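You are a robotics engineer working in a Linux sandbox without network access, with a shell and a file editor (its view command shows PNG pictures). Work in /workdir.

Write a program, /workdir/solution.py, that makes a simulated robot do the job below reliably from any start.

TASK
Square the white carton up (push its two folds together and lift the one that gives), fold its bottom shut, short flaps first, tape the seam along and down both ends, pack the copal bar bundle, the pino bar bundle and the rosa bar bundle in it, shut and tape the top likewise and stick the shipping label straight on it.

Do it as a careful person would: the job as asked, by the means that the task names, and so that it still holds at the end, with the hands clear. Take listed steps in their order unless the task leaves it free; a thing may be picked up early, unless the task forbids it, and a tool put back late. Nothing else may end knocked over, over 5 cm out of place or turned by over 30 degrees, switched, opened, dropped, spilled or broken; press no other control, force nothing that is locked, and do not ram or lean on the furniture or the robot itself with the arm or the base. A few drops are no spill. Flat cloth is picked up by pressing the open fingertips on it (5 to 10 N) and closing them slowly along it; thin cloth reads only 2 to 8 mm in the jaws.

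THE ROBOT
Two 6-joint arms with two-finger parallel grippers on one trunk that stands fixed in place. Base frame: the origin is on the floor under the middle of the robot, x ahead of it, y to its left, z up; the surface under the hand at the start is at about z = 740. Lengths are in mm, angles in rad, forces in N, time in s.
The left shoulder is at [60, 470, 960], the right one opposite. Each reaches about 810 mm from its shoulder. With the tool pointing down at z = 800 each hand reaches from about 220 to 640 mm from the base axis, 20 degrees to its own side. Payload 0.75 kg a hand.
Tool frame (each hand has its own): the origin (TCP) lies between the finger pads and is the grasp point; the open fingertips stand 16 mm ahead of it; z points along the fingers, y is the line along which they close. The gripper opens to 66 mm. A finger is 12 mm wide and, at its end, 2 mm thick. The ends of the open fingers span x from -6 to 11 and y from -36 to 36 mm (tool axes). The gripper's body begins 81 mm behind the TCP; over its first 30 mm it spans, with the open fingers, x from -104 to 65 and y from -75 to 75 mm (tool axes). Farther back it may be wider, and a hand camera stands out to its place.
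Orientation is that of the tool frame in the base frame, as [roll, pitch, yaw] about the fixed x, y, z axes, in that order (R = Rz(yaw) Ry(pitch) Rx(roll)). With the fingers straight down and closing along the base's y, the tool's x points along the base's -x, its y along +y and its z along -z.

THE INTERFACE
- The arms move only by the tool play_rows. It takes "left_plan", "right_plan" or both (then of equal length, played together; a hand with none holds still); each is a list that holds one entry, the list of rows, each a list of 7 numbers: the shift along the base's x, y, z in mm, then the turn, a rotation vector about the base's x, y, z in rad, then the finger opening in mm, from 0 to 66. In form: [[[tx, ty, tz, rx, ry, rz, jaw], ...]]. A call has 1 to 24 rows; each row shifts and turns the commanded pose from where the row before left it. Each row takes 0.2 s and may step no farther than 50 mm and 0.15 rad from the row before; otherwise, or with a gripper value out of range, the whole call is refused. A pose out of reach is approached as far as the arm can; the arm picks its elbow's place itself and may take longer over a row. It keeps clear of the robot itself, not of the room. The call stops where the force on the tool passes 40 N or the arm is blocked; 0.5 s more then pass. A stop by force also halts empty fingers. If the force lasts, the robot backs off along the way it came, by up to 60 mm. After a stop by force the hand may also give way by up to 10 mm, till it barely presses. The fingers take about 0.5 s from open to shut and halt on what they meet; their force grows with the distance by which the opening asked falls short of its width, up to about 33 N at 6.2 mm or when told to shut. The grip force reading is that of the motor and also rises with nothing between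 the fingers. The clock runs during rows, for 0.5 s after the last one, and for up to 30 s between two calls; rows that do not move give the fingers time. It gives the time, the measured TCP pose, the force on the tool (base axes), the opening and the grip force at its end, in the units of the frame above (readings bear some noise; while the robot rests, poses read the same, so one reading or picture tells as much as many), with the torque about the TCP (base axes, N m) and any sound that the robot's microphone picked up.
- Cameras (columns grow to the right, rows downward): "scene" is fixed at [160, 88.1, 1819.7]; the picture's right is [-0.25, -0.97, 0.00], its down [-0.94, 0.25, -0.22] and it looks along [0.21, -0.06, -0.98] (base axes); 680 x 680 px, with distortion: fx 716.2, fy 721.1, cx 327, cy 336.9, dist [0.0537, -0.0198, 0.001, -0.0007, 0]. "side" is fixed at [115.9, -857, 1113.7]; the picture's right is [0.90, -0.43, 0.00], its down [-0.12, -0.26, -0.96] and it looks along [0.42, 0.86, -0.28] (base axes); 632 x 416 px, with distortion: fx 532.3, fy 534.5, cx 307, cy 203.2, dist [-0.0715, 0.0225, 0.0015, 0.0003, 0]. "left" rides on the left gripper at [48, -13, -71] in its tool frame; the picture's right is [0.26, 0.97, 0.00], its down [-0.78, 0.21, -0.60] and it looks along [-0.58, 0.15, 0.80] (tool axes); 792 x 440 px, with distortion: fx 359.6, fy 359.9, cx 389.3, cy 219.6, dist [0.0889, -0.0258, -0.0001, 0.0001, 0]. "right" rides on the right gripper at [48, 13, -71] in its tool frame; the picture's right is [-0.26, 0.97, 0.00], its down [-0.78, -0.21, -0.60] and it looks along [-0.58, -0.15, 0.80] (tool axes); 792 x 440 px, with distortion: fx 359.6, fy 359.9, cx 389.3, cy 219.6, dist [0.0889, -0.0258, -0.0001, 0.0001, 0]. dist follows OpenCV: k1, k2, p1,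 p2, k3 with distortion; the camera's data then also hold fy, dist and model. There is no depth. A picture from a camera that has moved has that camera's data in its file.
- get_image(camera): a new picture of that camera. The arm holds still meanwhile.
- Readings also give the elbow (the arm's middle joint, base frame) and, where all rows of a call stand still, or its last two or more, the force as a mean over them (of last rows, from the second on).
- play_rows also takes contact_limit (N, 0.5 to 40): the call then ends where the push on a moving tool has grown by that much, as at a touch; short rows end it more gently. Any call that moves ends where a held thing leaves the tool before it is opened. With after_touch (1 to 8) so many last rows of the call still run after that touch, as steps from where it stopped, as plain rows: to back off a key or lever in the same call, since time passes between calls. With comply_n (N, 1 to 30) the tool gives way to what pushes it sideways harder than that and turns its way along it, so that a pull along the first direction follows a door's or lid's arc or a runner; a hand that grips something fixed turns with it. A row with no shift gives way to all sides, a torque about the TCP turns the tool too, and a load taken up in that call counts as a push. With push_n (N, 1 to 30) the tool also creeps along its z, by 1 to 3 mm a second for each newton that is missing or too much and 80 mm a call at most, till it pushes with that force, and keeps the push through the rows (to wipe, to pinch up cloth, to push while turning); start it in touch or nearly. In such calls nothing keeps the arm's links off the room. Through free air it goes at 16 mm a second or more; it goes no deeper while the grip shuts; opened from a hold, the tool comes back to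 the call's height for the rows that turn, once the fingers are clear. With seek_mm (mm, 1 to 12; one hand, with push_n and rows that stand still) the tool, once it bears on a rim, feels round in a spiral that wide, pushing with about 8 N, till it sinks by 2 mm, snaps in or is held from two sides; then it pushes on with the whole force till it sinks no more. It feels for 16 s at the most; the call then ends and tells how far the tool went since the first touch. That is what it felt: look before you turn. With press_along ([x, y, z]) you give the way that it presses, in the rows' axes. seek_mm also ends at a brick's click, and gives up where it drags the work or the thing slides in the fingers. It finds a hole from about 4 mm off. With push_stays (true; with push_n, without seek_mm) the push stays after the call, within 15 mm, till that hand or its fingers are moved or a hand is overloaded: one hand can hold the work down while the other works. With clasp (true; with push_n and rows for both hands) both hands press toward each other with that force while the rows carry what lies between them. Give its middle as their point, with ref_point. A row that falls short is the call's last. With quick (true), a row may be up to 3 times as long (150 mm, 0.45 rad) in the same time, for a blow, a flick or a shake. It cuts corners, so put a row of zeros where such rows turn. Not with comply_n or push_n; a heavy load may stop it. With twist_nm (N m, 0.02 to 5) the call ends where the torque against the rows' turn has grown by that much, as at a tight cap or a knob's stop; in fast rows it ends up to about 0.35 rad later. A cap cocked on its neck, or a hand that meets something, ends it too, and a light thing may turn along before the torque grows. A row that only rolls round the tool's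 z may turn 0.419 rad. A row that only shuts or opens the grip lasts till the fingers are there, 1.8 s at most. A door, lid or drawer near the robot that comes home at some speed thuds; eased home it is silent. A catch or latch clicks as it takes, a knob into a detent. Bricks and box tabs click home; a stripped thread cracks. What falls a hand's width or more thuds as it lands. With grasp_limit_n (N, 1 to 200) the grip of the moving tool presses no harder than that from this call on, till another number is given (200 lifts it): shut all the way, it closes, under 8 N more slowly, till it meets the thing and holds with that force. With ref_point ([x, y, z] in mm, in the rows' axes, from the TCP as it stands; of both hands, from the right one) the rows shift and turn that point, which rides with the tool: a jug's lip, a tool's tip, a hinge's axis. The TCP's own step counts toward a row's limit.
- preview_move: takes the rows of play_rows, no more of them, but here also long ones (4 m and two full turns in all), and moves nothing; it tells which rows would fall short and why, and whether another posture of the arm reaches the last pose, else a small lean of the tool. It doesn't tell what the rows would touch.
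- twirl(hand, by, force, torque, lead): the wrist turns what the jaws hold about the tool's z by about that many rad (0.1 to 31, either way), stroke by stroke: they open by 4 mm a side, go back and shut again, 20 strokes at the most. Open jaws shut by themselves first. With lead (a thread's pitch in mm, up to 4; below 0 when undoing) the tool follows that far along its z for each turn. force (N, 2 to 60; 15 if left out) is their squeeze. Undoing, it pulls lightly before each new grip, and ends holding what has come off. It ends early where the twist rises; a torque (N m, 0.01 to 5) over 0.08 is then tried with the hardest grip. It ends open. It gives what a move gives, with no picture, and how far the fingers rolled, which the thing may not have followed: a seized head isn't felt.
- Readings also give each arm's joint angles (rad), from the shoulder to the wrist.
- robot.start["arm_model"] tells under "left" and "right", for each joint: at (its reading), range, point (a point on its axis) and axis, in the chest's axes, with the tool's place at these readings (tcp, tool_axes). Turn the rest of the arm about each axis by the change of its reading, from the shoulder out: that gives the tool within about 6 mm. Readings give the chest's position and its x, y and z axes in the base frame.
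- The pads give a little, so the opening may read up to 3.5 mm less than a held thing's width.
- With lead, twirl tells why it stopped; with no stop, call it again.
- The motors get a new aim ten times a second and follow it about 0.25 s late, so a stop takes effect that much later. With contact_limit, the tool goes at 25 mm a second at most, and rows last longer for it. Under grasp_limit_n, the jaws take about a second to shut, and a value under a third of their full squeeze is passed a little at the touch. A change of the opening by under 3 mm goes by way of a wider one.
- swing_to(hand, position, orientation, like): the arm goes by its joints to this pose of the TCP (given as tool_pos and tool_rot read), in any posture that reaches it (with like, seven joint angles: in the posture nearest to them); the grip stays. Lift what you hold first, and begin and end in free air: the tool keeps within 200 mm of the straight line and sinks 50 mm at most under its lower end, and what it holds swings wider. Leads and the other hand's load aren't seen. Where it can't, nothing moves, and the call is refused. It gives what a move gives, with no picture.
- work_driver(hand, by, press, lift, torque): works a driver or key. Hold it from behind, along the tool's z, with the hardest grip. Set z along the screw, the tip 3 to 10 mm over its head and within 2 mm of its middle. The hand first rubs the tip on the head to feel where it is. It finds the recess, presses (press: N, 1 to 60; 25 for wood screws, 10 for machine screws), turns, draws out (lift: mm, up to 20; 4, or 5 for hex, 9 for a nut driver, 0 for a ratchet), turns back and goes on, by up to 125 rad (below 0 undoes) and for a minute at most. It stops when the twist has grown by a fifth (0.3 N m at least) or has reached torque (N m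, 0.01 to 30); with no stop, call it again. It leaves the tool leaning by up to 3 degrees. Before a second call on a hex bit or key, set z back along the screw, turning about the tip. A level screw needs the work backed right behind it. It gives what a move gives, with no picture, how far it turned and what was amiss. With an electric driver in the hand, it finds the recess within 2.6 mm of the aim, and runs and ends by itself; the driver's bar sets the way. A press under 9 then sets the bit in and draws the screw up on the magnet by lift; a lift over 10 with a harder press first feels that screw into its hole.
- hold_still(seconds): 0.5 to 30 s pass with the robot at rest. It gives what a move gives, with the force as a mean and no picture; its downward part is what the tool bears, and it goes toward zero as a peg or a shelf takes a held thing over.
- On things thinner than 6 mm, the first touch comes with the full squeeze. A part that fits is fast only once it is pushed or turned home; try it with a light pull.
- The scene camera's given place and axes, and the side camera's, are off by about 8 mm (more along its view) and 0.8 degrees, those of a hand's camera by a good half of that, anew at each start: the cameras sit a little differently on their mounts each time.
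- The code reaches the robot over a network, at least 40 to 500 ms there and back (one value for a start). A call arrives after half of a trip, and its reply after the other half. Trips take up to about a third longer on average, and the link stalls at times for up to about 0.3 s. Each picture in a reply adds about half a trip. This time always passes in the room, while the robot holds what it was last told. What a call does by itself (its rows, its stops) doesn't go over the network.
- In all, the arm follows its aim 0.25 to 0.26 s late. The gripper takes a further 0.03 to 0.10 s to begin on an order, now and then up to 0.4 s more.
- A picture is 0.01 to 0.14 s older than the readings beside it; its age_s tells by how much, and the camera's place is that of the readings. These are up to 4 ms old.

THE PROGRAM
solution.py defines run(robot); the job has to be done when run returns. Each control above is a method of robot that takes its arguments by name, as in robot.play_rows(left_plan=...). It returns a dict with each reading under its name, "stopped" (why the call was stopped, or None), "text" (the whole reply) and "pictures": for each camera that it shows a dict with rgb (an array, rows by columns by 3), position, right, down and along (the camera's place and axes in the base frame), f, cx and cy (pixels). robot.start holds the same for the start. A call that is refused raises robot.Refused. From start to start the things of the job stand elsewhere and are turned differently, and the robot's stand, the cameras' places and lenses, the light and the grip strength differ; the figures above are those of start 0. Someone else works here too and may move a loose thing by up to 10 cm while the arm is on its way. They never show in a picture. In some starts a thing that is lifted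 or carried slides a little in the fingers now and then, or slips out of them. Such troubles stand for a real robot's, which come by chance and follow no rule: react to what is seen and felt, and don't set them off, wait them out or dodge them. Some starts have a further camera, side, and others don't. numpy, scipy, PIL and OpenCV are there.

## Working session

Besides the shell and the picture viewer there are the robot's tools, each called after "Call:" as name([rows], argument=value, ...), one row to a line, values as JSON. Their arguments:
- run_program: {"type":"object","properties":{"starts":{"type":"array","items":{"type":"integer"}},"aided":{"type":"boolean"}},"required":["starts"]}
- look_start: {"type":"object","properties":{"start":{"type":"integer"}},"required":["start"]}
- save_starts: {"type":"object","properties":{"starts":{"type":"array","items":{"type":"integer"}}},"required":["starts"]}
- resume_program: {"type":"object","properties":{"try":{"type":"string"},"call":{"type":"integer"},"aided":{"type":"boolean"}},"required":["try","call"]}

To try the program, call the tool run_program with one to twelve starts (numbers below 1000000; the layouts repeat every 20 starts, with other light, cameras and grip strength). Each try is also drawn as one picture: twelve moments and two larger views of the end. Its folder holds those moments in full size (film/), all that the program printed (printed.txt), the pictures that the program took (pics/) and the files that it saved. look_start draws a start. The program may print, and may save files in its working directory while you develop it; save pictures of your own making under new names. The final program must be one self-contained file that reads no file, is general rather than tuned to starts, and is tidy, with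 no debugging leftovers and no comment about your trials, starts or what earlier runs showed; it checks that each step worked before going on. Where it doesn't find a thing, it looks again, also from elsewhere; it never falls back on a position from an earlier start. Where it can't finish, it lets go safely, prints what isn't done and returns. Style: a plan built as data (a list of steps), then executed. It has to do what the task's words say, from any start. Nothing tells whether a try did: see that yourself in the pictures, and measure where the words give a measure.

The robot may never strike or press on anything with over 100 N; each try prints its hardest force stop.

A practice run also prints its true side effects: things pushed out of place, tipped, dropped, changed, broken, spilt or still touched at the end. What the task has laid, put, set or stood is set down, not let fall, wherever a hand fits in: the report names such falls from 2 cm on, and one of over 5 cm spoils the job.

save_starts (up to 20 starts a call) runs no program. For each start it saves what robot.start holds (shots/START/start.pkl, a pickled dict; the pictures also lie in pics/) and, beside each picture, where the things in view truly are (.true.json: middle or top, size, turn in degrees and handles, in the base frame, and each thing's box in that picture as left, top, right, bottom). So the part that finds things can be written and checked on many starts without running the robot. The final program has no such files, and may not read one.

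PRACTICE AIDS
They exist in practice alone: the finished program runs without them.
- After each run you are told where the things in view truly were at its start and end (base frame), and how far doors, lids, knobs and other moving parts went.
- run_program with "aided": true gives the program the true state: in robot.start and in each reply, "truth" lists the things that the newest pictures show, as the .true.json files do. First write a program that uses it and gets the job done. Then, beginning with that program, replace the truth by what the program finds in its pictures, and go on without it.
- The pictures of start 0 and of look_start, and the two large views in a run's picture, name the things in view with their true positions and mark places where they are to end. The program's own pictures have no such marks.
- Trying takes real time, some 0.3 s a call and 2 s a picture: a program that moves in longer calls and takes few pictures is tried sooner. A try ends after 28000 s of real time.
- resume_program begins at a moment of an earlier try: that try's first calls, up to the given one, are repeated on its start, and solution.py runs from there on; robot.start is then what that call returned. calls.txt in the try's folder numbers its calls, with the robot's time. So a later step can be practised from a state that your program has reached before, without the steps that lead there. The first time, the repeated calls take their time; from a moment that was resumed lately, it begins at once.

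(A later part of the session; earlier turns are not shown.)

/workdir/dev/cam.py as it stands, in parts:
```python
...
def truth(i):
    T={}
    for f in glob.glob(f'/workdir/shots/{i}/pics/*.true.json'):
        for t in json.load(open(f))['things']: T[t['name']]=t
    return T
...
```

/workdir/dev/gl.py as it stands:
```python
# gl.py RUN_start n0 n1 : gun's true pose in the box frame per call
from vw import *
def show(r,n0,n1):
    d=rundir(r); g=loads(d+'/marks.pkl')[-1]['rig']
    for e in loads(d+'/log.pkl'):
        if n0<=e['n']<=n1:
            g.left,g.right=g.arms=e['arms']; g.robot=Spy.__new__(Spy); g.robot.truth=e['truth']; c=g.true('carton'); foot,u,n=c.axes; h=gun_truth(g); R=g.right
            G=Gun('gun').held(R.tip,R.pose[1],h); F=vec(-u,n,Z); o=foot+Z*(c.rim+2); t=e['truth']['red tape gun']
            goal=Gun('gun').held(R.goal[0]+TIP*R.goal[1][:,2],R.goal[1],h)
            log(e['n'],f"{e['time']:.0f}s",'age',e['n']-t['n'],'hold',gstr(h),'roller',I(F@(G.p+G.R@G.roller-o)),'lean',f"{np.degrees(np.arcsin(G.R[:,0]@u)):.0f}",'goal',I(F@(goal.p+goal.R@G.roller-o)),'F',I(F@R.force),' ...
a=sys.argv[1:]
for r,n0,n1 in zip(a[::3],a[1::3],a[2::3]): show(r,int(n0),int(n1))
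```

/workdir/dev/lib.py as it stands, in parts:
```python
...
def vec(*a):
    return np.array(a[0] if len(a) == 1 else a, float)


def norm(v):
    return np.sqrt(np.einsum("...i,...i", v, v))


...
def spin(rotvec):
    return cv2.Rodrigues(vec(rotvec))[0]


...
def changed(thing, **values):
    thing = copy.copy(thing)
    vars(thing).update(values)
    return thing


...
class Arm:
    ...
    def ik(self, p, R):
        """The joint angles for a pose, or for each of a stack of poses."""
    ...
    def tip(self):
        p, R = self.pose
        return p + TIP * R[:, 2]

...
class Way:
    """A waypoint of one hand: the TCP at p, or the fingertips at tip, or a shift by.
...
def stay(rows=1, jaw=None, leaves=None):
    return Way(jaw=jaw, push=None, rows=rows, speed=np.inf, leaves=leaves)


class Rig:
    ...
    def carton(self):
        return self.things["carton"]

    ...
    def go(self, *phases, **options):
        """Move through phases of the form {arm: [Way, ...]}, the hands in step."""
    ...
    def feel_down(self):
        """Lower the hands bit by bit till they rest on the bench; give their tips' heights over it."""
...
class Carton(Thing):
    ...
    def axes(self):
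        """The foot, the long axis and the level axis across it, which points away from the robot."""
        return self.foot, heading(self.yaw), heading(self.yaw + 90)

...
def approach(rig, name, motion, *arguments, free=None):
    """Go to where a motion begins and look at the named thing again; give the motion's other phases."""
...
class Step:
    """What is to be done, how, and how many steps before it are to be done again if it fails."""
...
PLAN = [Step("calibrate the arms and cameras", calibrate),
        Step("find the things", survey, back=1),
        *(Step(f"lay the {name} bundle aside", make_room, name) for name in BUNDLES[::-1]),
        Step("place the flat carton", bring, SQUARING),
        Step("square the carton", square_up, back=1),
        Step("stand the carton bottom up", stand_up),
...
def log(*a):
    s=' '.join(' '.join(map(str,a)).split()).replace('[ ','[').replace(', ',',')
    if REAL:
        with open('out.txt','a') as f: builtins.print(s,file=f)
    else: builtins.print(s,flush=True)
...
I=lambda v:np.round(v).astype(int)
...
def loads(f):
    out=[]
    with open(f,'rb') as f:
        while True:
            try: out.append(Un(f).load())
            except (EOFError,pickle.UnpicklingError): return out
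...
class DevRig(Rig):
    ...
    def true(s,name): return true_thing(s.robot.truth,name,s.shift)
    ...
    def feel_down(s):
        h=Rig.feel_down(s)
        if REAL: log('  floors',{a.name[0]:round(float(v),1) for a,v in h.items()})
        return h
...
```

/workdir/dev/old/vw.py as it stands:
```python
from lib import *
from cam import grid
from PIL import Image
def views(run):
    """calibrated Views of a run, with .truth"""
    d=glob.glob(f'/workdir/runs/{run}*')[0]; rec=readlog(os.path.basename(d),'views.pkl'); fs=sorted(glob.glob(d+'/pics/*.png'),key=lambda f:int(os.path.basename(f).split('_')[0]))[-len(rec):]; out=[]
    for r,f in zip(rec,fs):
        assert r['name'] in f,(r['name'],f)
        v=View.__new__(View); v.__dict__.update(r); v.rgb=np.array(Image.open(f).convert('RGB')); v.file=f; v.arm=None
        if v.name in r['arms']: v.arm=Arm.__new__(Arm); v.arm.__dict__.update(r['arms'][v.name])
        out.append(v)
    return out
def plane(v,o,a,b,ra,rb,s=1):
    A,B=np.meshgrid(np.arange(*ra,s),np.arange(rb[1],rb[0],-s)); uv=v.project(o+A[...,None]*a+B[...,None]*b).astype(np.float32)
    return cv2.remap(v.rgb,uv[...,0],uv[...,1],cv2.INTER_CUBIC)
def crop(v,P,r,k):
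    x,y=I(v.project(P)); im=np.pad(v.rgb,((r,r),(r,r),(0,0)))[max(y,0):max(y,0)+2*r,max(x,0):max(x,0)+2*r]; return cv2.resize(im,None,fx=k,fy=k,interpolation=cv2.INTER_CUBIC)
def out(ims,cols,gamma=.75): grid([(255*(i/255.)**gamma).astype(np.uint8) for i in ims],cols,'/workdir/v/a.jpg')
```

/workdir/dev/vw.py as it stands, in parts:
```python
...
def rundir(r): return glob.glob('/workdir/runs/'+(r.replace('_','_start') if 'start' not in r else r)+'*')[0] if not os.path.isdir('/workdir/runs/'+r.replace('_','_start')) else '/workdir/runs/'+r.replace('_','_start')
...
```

View /workdir/v/a.jpg

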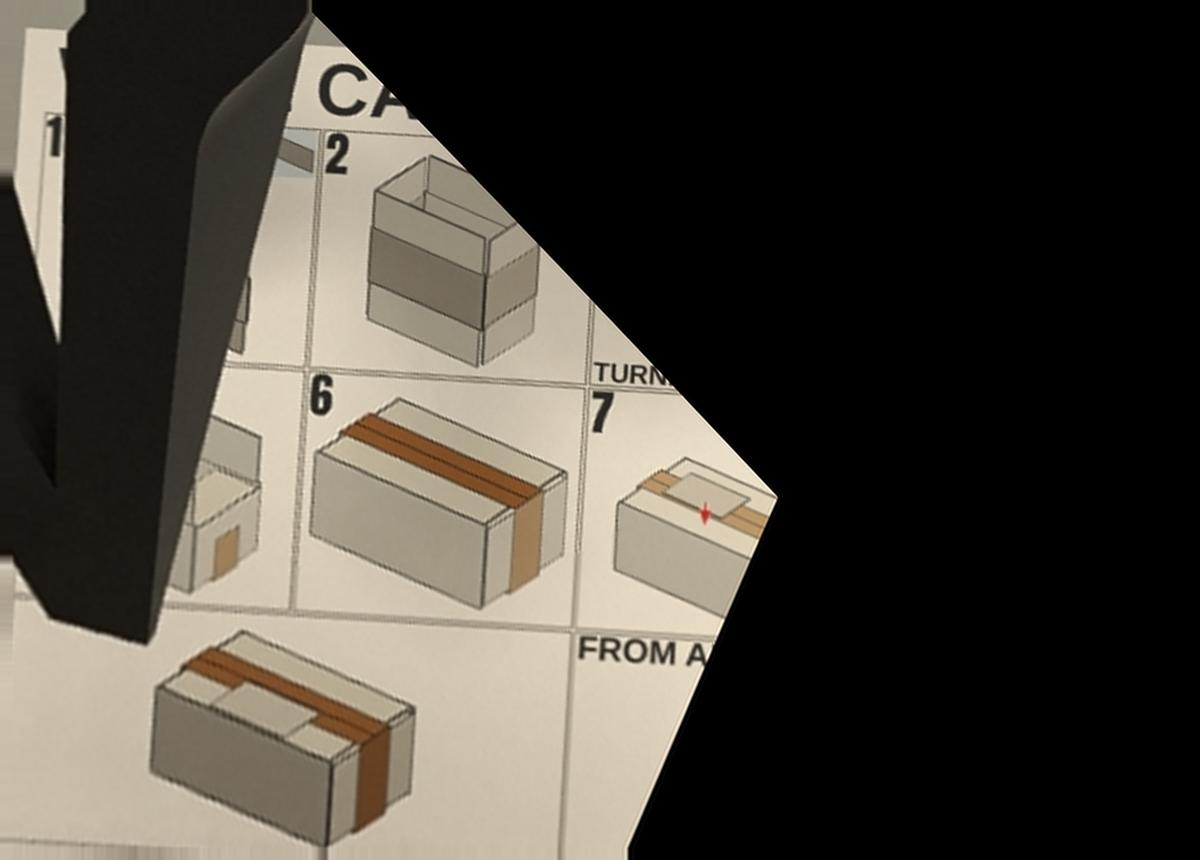

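```bash
cd /workdir/dev; cat > t1.py <<'E'
from vw import *
for e in loads(rundir('064_40')+'/log.pkl'):
    if e['n'] in (86,87,88): log(e['n'],[(k,e['truth'][k]['centre'],e['truth'][k]['n'],e['truth'][k].get('tilt')) for k in('white carton','left wall','right wall')])
for e in loads(rundir('064_41')+'/log.pkl'):
    if e['n'] in (113,155):
        a=e['arms'][1]; p,R=a.aim
    if e['n'] in (114,156):
        for r in vec(e['args']['right_plan'][0])[:11]:
            p=p+r[:3]; R=spin(r[3:6])@R; log(e['n'],I(p),np.round(a.ik(p,R),2).tolist(),r[6])
E
python3 t1.py; python3 gl.py 064_41 240 246
```

```text
86 [('white carton',[367.0,-96.0,742.0],86,0),('left wall',[366.0,-56.0,748.0],86,None),('right wall',[371.0,-266.0,744.0],86,None)]
87 [('white carton',[366.0,-90.0,759.0],87,10),('left wall',[365.0,-49.0,759.0],87,None),('right wall',[370.0,-257.0,790.0],87,None)]
88 [('white carton',[382.0,-78.0,766.0],88,13),('left wall',[378.0,-38.0,763.0],88,None),('right wall',[395.0,-243.0,807.0],88,None)]
114 [224 -161 935] [1.36,0.1,1.97,-0.53,1.22,1.98] 36.0
114 [224 -160 912] [1.36,0.14,2.0,-0.55,1.15,2.02] 36.0
114 [224 -160 889] [1.36,0.18,2.03,-0.56,1.09,2.06] 36.0
114 [232 -164 875] [1.33,0.21,2.05,-0.58,1.04,2.08] 36.0
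114 [238 -167 862] [1.31,0.24,2.07,-0.6,1.0,2.09] 36.0
114 [244 -170 849] [1.29,0.26,2.08,-0.62,0.95,2.1] 36.0
114 [251 -173 836] [1.27,0.29,2.1,-0.65,0.91,2.12] 36.0
114 [257 -175 822] [1.25,0.33,2.11,-0.67,0.87,2.14] 36.0
114 [257 -175 822] [1.25,0.33,2.11,-0.67,0.87,2.14] 36.0
114 [257 -175 822] [1.25,0.33,2.11,-0.67,0.87,2.14] 0.0
114 [257 -175 822] [1.25,0.33,2.11,-0.67,0.87,2.14] 0.0
156 [243 -170 930] [1.36,0.1,2.04,-0.68,1.17,2.01] 36.0
156 [243 -169 907] [1.36,0.15,2.07,-0.7,1.11,2.06] 36.0
156 [242 -169 883] [1.36,0.2,2.09,-0.73,1.05,2.11] 36.0
156 [252 -173 871] [1.33,0.22,2.11,-0.75,1.01,2.13] 36.0
156 [260 -176 858] [1.31,0.25,2.12,-0.78,0.97,2.15] 36.0
156 [268 -178 846] [1.28,0.28,2.13,-0.81,0.93,2.17] 36.0
156 [276 -181 834] [1.26,0.31,2.14,-0.84,0.89,2.19] 36.0
156 [284 -184 822] [1.23,0.35,2.14,-0.88,0.85,2.21] 36.0
156 [284 -184 822] [1.23,0.35,2.14,-0.88,0.85,2.21] 36.0
156 [284 -184 822] [1.23,0.35,2.14,-0.88,0.85,2.21] 0.0
156 [284 -184 822] [1.23,0.35,2.14,-0.88,0.85,2.21] 0.0
240 404s age 0 hold [43 -2 -17]/49.5/-1.8 roller [-121 1 -6] lean -48 goal [-56 3 6] F [-4 -1 -7] push [3 0 -6] w 21.8 | L [35 2 7] [-5 2 14] [378 -153 -46] k-90 z114 o90 f[90 90 90 91] 2
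241 409s age 0 hold [43 -2 -18]/49.2/0.0 roller [-45 1 12] lean -13 goal [-51 1 8] F [-2 4 4] push [3 0 -6] w 21.8 | L [35 2 7] [-7 0 14] [378 -153 -46] k-90 z114 o90 f[90 90 90 91] 2
242 410s age 0 hold [43 -3 -18]/49.2/-0.0 roller [-46 0 12] lean -13 goal [-52 1 8] F [-2 3 4] push [3 0 -6] w 21.8 | L [36 -5 35] [0 -1 -1] [377 -152 -46] k-90 z114 o90 f[90 90 90 91] 0
243 413s age 0 hold [43 -2 -18]/49.2/-0.0 roller [-46 0 12] lean -13 goal [-52 0 8] F [-2 3 2] push [3 0 -6] w 21.8 | L [16 54 8] [0 0 18] [377 -152 -46] k-90 z114 o90 f[90 90 90 91] 0
244 418s age 0 hold [41 -2 -20]/49.5/-0.8 roller [117 -2 5] lean 47 goal [109 2 -34] F [-4 -4 -6] push [-6 0 -2] w 21.8 | L [16 54 8] [0 0 20] [378 -152 -46] k-90 z114 o90 f[90 90 90 91] 3
245 422s age 0 hold [40 -1 -19]/49.4/1.7 roller [120 0 -47] lean 65 goal [114 1 -43] F [9 0 0] push [-6 0 -2] w 22.0 | L [17 53 8] [4 2 17] [378 -152 -46] k-90 z114 o90 f[90 90 90 91] 2
246 425s age 0 hold [41 -2 -19]/49.3/3.2 roller [132 1 -45] lean 19 goal [124 1 -49] F [7 3 -1] push [-4 0 0] w 22.1 | L [17 53 8] [4 0 17] [379 -153 -46] k-90 z114 o90 f[90 90 90 91] 0 snap
```

```bash
cd /workdir/dev && cat > e65.py <<'E'
def x_sq(g):
    L,R=g.arms
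    down,*_=approach(g,'carton',squaring)
    u=g.carton.axes[1]; g.go({R:[Way(by=6*u)]}); g.go({L:down[L],R:[changed(down[R][0],tip=down[R][0].tip+6*u),down[R][1]]}); fl=g.feel_down()
    for dl,dr in (0,-2),(0,-.5),(0,5.5),(0,4),(0,1),(0,2.5),(2,1),(2,2.5),(3.5,2.5):
        foot,u,n=g.true('carton').axes; A=foot-15*n-107*u+Z*(fl[L]+dl); C=foot-15*n+237*u+Z*(fl[R]+5.5+dr); dn=0 if dl else 5
        g.go({L:[Way(tip=A-6*u+.7*Z,speed=20),Way(tip=A+2*u+.7*Z,speed=15),stay(),Way(tip=A,push=6*u-dn*Z)],R:[Way(tip=C+6*u),Way(tip=C-2*u),stay(),Way(tip=C,push=-6*u)]})
        s=f'dl{dl} dr{dr} zl{L.tip[2]-740-fl[L]:.1f} zr{R.tip[2]-740-fl[R]:.1f} d{norm(L.tip-R.tip):.0f} o{g.true("carton").opened}'
        for F in 14,24,34:
            g.go({L:[Way(tip=A,push=F*u-5*Z,rows=3)],R:[Way(tip=C,push=-F*u),Way(tip=C+3*Z,push=-F*u+2*Z,rows=3),stay(2)]})
            s+=f' | F{F}: {-L.force@u:.0f}/{R.force@u:.0f} z{R.tip[2]-740-fl[R]:.0f} d{norm(L.tip-R.tip):.0f} o{g.true("carton").opened} fw{g.robot.truth["white carton"]["centre"][2]-742:.0f}'
            if g.true('carton').opened>3.5 or norm(L.tip-R.tip)<330: break
        log(s)
        g.go({L:[Way(tip=A,rows=3),Way(tip=A-8*u+Z)],R:[Way(tip=C),Way(tip=C+10*u)]})
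        foot,u,n=g.true('carton').axes; P=foot-15*n+150*u+Z*10
        g.go({R:[Way(by=30*Z),Way(tip=P+20*Z),Way(tip=P,push=-5*Z,rows=2),stay(8),Way(tip=P+20*Z),Way(tip=P+100*u+20*Z),Way(by=-22*Z)]})
PLAN[6:]=[Step('x',x_sq)]
E
./mk.py help tries=1 e65.py
```

```text
23 04:19
```

Call:
run_program(starts=[40,44,47], aided=true)

```text
start 40: the program ran to its end; ended at 305 s after 139 calls; force stops 0; side effects: none; picture: runs/065_start40/film.png
truly, at the start (base frame, mm): white carton middle [482.0, -105.0, 742.0], turned -108.0 degrees; copal bar bundle middle [363.0, 85.0, 753.0], turned -87.0 degrees; white carton inside top [442.0, -92.0, 808.0], turned -108.0 degrees; pino bar bundle middle [363.0, 147.0, 753.0], turned -90.0 degrees; rosa bar bundle middle [348.0, 311.0, 753.0], turned 173.0 degrees; shipping label middle [501.0, 129.0, 815.0], turned -88.0 degrees; white carton back bottom flap middle [364.0, -203.0, 750.0], turned to 0.0 degrees (shut 90.0, open 0.0); white carton front bottom flap middle [405.0, -79.0, 742.0], turned to 0.0 degrees (shut 90.0, open 0.0); white carton left bottom flap middle [421.0, -42.0, 748.0], turned to 0.0 degrees (shut 90.0, open 0.0); white carton back wall middle [441.0, -228.0, 750.0], turned to 178.0 degrees (shut 90.0, open 0.0); white carton right bottom flap middle [355.0, -242.0, 744.0], turned to -0.0 degrees (shut 90.0, open 0.0); white carton left wall middle [495.0, -67.0, 748.0], turned to 2.0 degrees (shut 90.0, open 0.0); white carton right wall middle [429.0, -267.0, 744.0], turned to 2.0 degrees (shut 90.0, open 0.0); white carton back top flap middle [519.0, -254.0, 750.0], turned to 0.0 degrees (shut 90.0, open 0.0); white carton front top flap middle [559.0, -130.0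, 742.0], turned to 0.0 degrees (shut 90.0, open 0.0); white carton left top flap middle [568.0, -91.0, 748.0], turned to 0.0 degrees (shut 90.0, open 0.0)
truly, at the end (base frame, mm): white carton middle [360.0, -97.0, 742.0], turned -89.0 degrees; copal bar bundle middle [473.0, 250.0, 753.0], turned -90.0 degrees; white carton inside top [318.0, -98.0, 808.0], turned -89.0 degrees; pino bar bundle middle [363.0, 147.0, 753.0], turned -90.0 degrees; rosa bar bundle middle [348.0, 311.0, 753.0], turned 173.0 degrees; shipping label middle [501.0, 129.0, 815.0], turned -88.0 degrees; red tape gun middle [424.0, -430.0, 769.0], turned 15.0 degrees; clear sliding lid middle [365.0, 718.0, 749.0], turned -90.0 degrees; white carton right bottom flap middle [286.0, -268.0, 744.0], turned to 0.0 degrees (shut 90.0, open 0.0); white carton right wall middle [364.0, -267.0, 744.0], turned to 2.0 degrees (shut 90.0, open 0.0); white carton right top flap middle [441.0, -265.0, 744.0], turned to 0.0 degrees (shut 90.0, open 0.0); white carton back bottom flap middle [281.0, -228.0, 750.0], turned to 0.0 degrees (shut 90.0, open 0.0); white carton back wall middle [363.0, -226.0, 750.0], turned to 178.0 degrees (shut 90.0, open 0.0); white carton back top flap middle [444.0, -225.0, 750.0], turned to 0.0 degrees (shut 90.0, open 0.0)
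truly, parts that move: white carton back bottom flap turns from 90 (shut) to 0 (open) degrees: 0 at the start, 0 to 0 on the way, 0 at the end; white carton front bottom flap turns from 90 (shut) to 0 (open) degrees: 0 at the start, 0 to 0.1 on the way, 0.1 at the end; white carton left bottom flap turns from 90 (shut) to 0 (open) degrees: 0 at the start, 0 to 0 on the way, 0 at the end; white carton back wall turns from 90 (shut) to 0 (open) degrees: 178 at the start, 175 to 178 on the way, 178 at the end; white carton right bottom flap turns from 90 (shut) to 0 (open) degrees: -0 at the start, -0 to -0 on the way, 0 at the end; white carton left wall turns from 90 (shut) to 0 (open) degrees: 2 at the start, 2 to 5 on the way, 2 at the end; white carton right wall turns from 90 (shut) to 0 (open) degrees: 2 at the start, 2 to 5 on the way, 2 at the end; white carton back top flap turns from 90 (shut) to 0 (open) degrees: 0 at the start, 0 to 0 on the way, 0 at the end

start 44: the program ran to its end; ended at 279 s after 145 calls; force stops 0; side effects: none; picture: runs/065_start44/film.png
truly, at the start (base frame, mm): white carton middle [377.0, -93.0, 742.0], turned -88.0 degrees; copal bar bundle middle [352.0, 61.0, 753.0], turned -81.0 degrees; white carton inside top [335.0, -95.0, 808.0], turned -88.0 degrees; pino bar bundle middle [299.0, 151.0, 753.0], turned -110.0 degrees; rosa bar bundle middle [296.0, 290.0, 753.0], turned 119.0 degrees; shipping label middle [471.0, 183.0, 815.0], turned -72.0 degrees; white carton left bottom flap middle [298.0, -56.0, 748.0], turned to 0.0 degrees (shut 90.0, open 0.0); white carton left wall middle [376.0, -53.0, 748.0], turned to 2.0 degrees (shut 90.0, open 0.0); white carton front bottom flap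 middle [296.0, -96.0, 742.0], turned to 0.0 degrees (shut 90.0, open 0.0); white carton left top flap middle [453.0, -50.0, 748.0], turned to 0.0 degrees (shut 90.0, open 0.0); white carton front top flap middle [459.0, -90.0, 742.0], turned to 0.0 degrees (shut 90.0, open 0.0); white carton back wall middle [383.0, -223.0, 750.0], turned to 178.0 degrees (shut 90.0, open 0.0); white carton back bottom flap middle [302.0, -226.0, 750.0], turned to 0.0 degrees (shut 90.0, open 0.0); white carton back top flap middle [464.0, -219.0, 750.0], turned to 0.0 degrees (shut 90.0, open 0.0); label feeder middle [507.0, 195.0, 777.0], turned -72.0 degrees; white carton right bottom flap middle [307.0, -266.0, 744.0], turned to -0.0 degrees (shut 90.0, open 0.0)
truly, at the end (base frame, mm): white carton middle [366.0, -116.0, 742.0], turned -86.0 degrees; copal bar bundle middle [485.0, 355.0, 753.0], turned -91.0 degrees; white carton inside top [324.0, -119.0, 808.0], turned -86.0 degrees; pino bar bundle middle [367.0, 246.0, 753.0], turned -64.0 degrees; rosa bar bundle middle [296.0, 290.0, 753.0], turned 119.0 degrees; shipping label middle [471.0, 183.0, 815.0], turned -72.0 degrees; red tape gun middle [466.0, -473.0, 769.0], turned -3.0 degrees; clear sliding lid middle [315.0, 718.0, 749.0], turned -90.0 degrees; white carton right bottom flap middle [300.0, -291.0, 744.0], turned to 0.0 degrees (shut 90.0, open 0.0); white carton right wall middle [377.0, -286.0, 744.0], turned to 2.0 degrees (shut 90.0, open 0.0); white carton back bottom flap middle [293.0, -251.0, 750.0], turned to 0.0 degrees (shut 90.0, open 0.0); canela bar bundle middle [485.0, 713.0, 757.0], turned 0.0 degrees; white carton back wall middle [375.0, -245.0, 750.0], turned to 178.0 degrees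 (shut 90.0, open 0.0); white carton right top flap middle [455.0, -280.0, 744.0], turned to 0.0 degrees (shut 90.0, open 0.0); white carton back top flap middle [456.0, -240.0, 750.0], turned to 0.0 degrees (shut 90.0, open 0.0)
truly, parts that move: white carton left bottom flap turns from 90 (shut) to 0 (open) degrees: 0 at the start, 0 to 0 on the way, 0 at the end; white carton left wall turns from 90 (shut) to 0 (open) degrees: 2 at the start, 2 to 5.6 on the way, 2 at the end; white carton front bottom flap turns from 90 (shut) to 0 (open) degrees: 0 at the start, 0 to 0 on the way, 0 at the end; white carton left top flap turns from 90 (shut) to 0 (open) degrees: 0 at the start, 0 to 0 on the way, 0 at the end; white carton front top flap turns from 90 (shut) to 0 (open) degrees: 0 at the start, 0 to 0 on the way, 0 at the end; white carton back wall turns from 90 (shut) to 0 (open) degrees: 178 at the start, 174.4 to 178 on the way, 178 at the end; white carton back bottom flap turns from 90 (shut) to 0 (open) degrees: 0 at the start, 0 to 0 on the way, 0 at the end; white carton back top flap turns from 90 (shut) to 0 (open) degrees: 0 at the start, 0 to 0 on the way, 0 at the end

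start 47: the program ran to its end; ended at 271 s after 140 calls; force stops 0; side effects: none; picture: runs/065_start47/film.png
truly, at the start (base frame, mm): white carton middle [430.0, -221.0, 742.0], turned -87.0 degrees; copal bar bundle middle [352.0, -63.0, 753.0], turned -96.0 degrees; white carton inside top [388.0, -223.0, 808.0], turned -87.0 degrees; pino bar bundle middle [351.0, 29.0, 753.0], turned -112.0 degrees; rosa bar bundle middle [344.0, 203.0, 753.0], turned 83.0 degrees; shipping label middle [536.0, 111.0, 815.0], turned -81.0 degrees; white carton left bottom flap middle [350.0, -185.0, 748.0], turned to 0.0 degrees (shut 90.0, open 0.0); white carton front bottom flap middle [349.0, -225.0, 742.0], turned to 0.0 degrees (shut 90.0, open 0.0); white carton left wall middle [428.0, -181.0, 748.0], turned to 2.0 degrees (shut 90.0, open 0.0); white carton back bottom flap middle [356.0, -355.0, 750.0], turned to 0.0 degrees (shut 90.0, open 0.0); white carton back wall middle [437.0, -351.0, 750.0], turned to 178.0 degrees (shut 90.0, open 0.0); white carton left top flap middle [505.0, -177.0, 748.0], turned to 0.0 degrees (shut 90.0, open 0.0); white carton front top flap middle [511.0, -217.0, 742.0], turned to 0.0 degrees (shut 90.0, open 0.0); white carton back top flap middle [518.0, -346.0, 750.0], turned to 0.0 degrees (shut 90.0, open 0.0); leaflet middle [701.0, -202.0, 873.0], turned -98.0 degrees; label feeder middle [574.0, 117.0, 777.0], turned -81.0 degrees
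truly, at the end (base frame, mm): white carton middle [409.0, -254.0, 742.0], turned -81.0 degrees; copal bar bundle middle [565.0, 236.0, 753.0], turned -90.0 degrees; white carton inside top [367.0, -260.0, 808.0], turned -81.0 degrees; pino bar bundle middle [347.0, 277.0, 753.0], turned -90.0 degrees; rosa bar bundle middle [344.0, 203.0, 753.0], turned 83.0 degrees; shipping label middle [536.0, 111.0, 815.0], turned -81.0 degrees; white carton back bottom flap middle [349.0, -395.0, 750.0], turned to 0.0 degrees (shut 90.0, open 0.0); clear sliding lid middle [365.0, 618.0, 749.0], turned -90.0 degrees; white carton back wall middle [429.0, -382.0, 750.0], turned to 178.0 degrees (shut 90.0, open 0.0); red tape gun middle [487.0, -546.0, 769.0], turned 5.0 degrees; white carton back top flap middle [510.0, -369.0, 750.0], turned to 0.0 degrees (shut 90.0, open 0.0); white carton front bottom flap middle [329.0, -267.0, 742.0], turned to 0.1 degrees (shut 90.0, open 0.0); white carton left bottom flap middle [326.0, -226.0, 748.0], turned to 0.0 degrees (shut 90.0, open 0.0); white carton left wall middle [403.0, -214.0, 748.0], turned to 2.0 degrees (shut 90.0, open 0.0); white carton front top flap middle [489.0, -241.0, 742.0], turned to 0.0 degrees (shut 90.0, open 0.0)
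truly, parts that move: white carton left bottom flap turns from 90 (shut) to 0 (open) degrees: 0 at the start, 0 to 0 on the way, 0 at the end; white carton front bottom flap turns from 90 (shut) to 0 (open) degrees: 0 at the start, 0 to 0.1 on the way, 0.1 at the end; white carton left wall turns from 90 (shut) to 0 (open) degrees: 2 at the start, 2 to 3.7 on the way, 2 at the end; white carton back bottom flap turns from 90 (shut) to 0 (open) degrees: 0 at the start, 0 to 0 on the way, 0 at the end; white carton back wall turns from 90 (shut) to 0 (open) degrees: 178 at the start, 176.3 to 178 on the way, 178 at the end; white carton left top flap turns from 90 (shut) to 0 (open) degrees: 0 at the start, 0 to 0 on the way, 0 at the end; white carton front top flap turns from 90 (shut) to 0 (open) degrees: 0 at the start, 0 to 0 on the way, 0 at the end; white carton back top flap turns from 90 (shut) to 0 (open) degrees: 0 at the start, 0 to 0 on the way, 0 at the end
```

```bash
cd /workdir/dev && ./o 065 200 | grep -E "^(---|dl|floors|!!|EXC|#)"
```

```text
--- 065_start40
floors {'l': -0.6,'r': 1.1}
dl0 dr-2 zl-0.0 zr4.7 d340 o2.0 | F14: 5/7 z10 d340 o2.0 fw1 | F24: 14/14 z10 d340 o2.0 fw1 | F34: 17/21 z10 d339 o3.6 fw0
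dl0 dr-0.5 zl-0.1 zr7.4 d341 o2.0 | F14: 4/6 z12 d340 o2.0 fw1 | F24: 11/13 z11 d339 o4.0 fw0
dl0 dr5.5 zl-0.2 zr11.8 d339 o2.0 | F14: -3/-1 z18 d332 o2.0 fw0 | F24: -1/-0 z19 d321 o2.0 fw0
dl0 dr4 zl-0.1 zr10.5 d340 o2.0 | F14: 4/5 z15 d339 o2.0 fw1 | F24: -2/-0 z17 d321 o2.0 fw0
dl0 dr1 zl2.1 zr5.3 d340 o2.0 | F14: 4/7 z11 d340 o2.0 fw1 | F24: 11/14 z13 d339 o4.5 fw0
dl0 dr2.5 zl-0.1 zr7.4 d341 o2.0 | F14: 3/5 z14 d340 o2.0 fw2 | F24: 11/13 z14 d340 o5.0 fw0
dl2 dr1 zl4.0 zr6.2 d340 o2.0 | F14: 5/7 z11 d340 o2.0 fw1 | F24: 12/15 z11 d340 o2.1 fw1 | F34: 18/21 z12 d339 o4.2 fw0
dl2 dr2.5 zl2.2 zr7.7 d339 o2.0 | F14: 6/7 z12 d339 o2.0 fw1 | F24: 11/13 z13 d339 o4.5 fw0
dl3.5 dr2.5 zl5.3 zr7.8 d340 o2.0 | F14: 3/7 z13 d339 o2.0 fw1 | F24: 13/15 z14 d339 o2.0 fw2 | F34: 18/19 z15 d339 o2.1 fw2
!! The carton is packed,taped and labelled.
--- 065_start44
floors {'l': 1.2,'r': 0.4}
dl0 dr-2 zl2.2 zr4.0 d340 o2.0 | F14: 4/6 z9 d340 o2.0 fw1 | F24: 11/15 z9 d340 o2.0 fw1 | F34: 19/22 z10 d340 o2.0 fw1
dl0 dr-0.5 zl1.9 zr4.3 d340 o2.0 | F14: 5/8 z11 d340 o2.0 fw2 | F24: 11/15 z13 d340 o2.0 fw2 | F34: 17/22 z12 d340 o5.6 fw0
dl0 dr5.5 zl1.3 zr12.7 d340 o2.0 | F14: -1/-0 z19 d332 o2.0 fw0 | F24: -2/-1 z19 d320 o2.0 fw0
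dl0 dr4 zl2.0 zr11.0 d340 o2.0 | F14: -1/-1 z16 d332 o2.0 fw0 | F24: -2/-0 z18 d322 o2.0 fw0
dl0 dr1 zl1.6 zr7.6 d341 o2.0 | F14: 3/6 z12 d340 o2.0 fw1 | F24: 9/12 z12 d340 o4.3 fw0
dl0 dr2.5 zl2.2 zr9.3 d341 o2.0 | F14: -4/0 z14 d333 o2.0 fw0 | F24: -3/-0 z14 d320 o2.0 fw1
dl2 dr1 zl4.3 zr8.8 d341 o2.0 | F14: -3/-0 z12 d333 o2.0 fw0 | F24: -1/0 z13 d321 o2.0 fw0
dl2 dr2.5 zl6.6 zr9.8 d340 o2.0 | F14: -2/-0 z15 d331 o2.0 fw0 | F24: -2/1 z15 d321 o2.0 fw0
dl3.5 dr2.5 zl7.1 zr9.6 d340 o2.0 | F14: -2/0 z14 d332 o2.0 fw0 | F24: -1/0 z14 d322 o2.0 fw0
!! The carton is packed,taped and labelled.
--- 065_start47
floors {'l': 0.5,'r': -0.7}
dl0 dr-2 zl2.7 zr5.8 d341 o2.0 | F14: 2/8 z9 d341 o2.0 fw0 | F24: 11/16 z10 d340 o3.0 fw0 | F34: 21/23 z9 d340 o2.8 fw0
dl0 dr-0.5 zl2.3 zr6.6 d341 o2.0 | F14: 4/7 z11 d341 o2.0 fw1 | F24: 9/16 z11 d341 o3.7 fw0
dl0 dr5.5 zl2.2 zr13.5 d338 o2.0 | F14: -4/1 z17 d327 o2.0 fw0
dl0 dr4 zl1.8 zr12.7 d341 o2.0 | F14: -5/1 z15 d328 o2.0 fw0
dl0 dr1 zl2.2 zr9.4 d342 o2.0 | F14: -4/-0 z13 d330 o2.0 fw0 | F24: -3/1 z12 d314 o2.0 fw3
dl0 dr2.5 zl2.3 zr10.8 d342 o2.0 | F14: -3/1 z14 d330 o2.0 fw0
dl2 dr1 zl6.6 zr9.3 d343 o2.0 | F14: 5/9 z12 d343 o2.0 fw2 | F24: 15/16 z12 d342 o2.0 fw2 | F34: 17/23 z12 d342 o3.6 fw1
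dl2 dr2.5 zl12.2 zr10.5 d338 o2.0 | F14: 1/0 z13 d329 o2.0 fw0
dl3.5 dr2.5 zl13.6 zr11.5 d337 o2.0 | F14: -2/2 z13 d328 o2.0 fw0
!! The carton is packed,taped and labelled.
```

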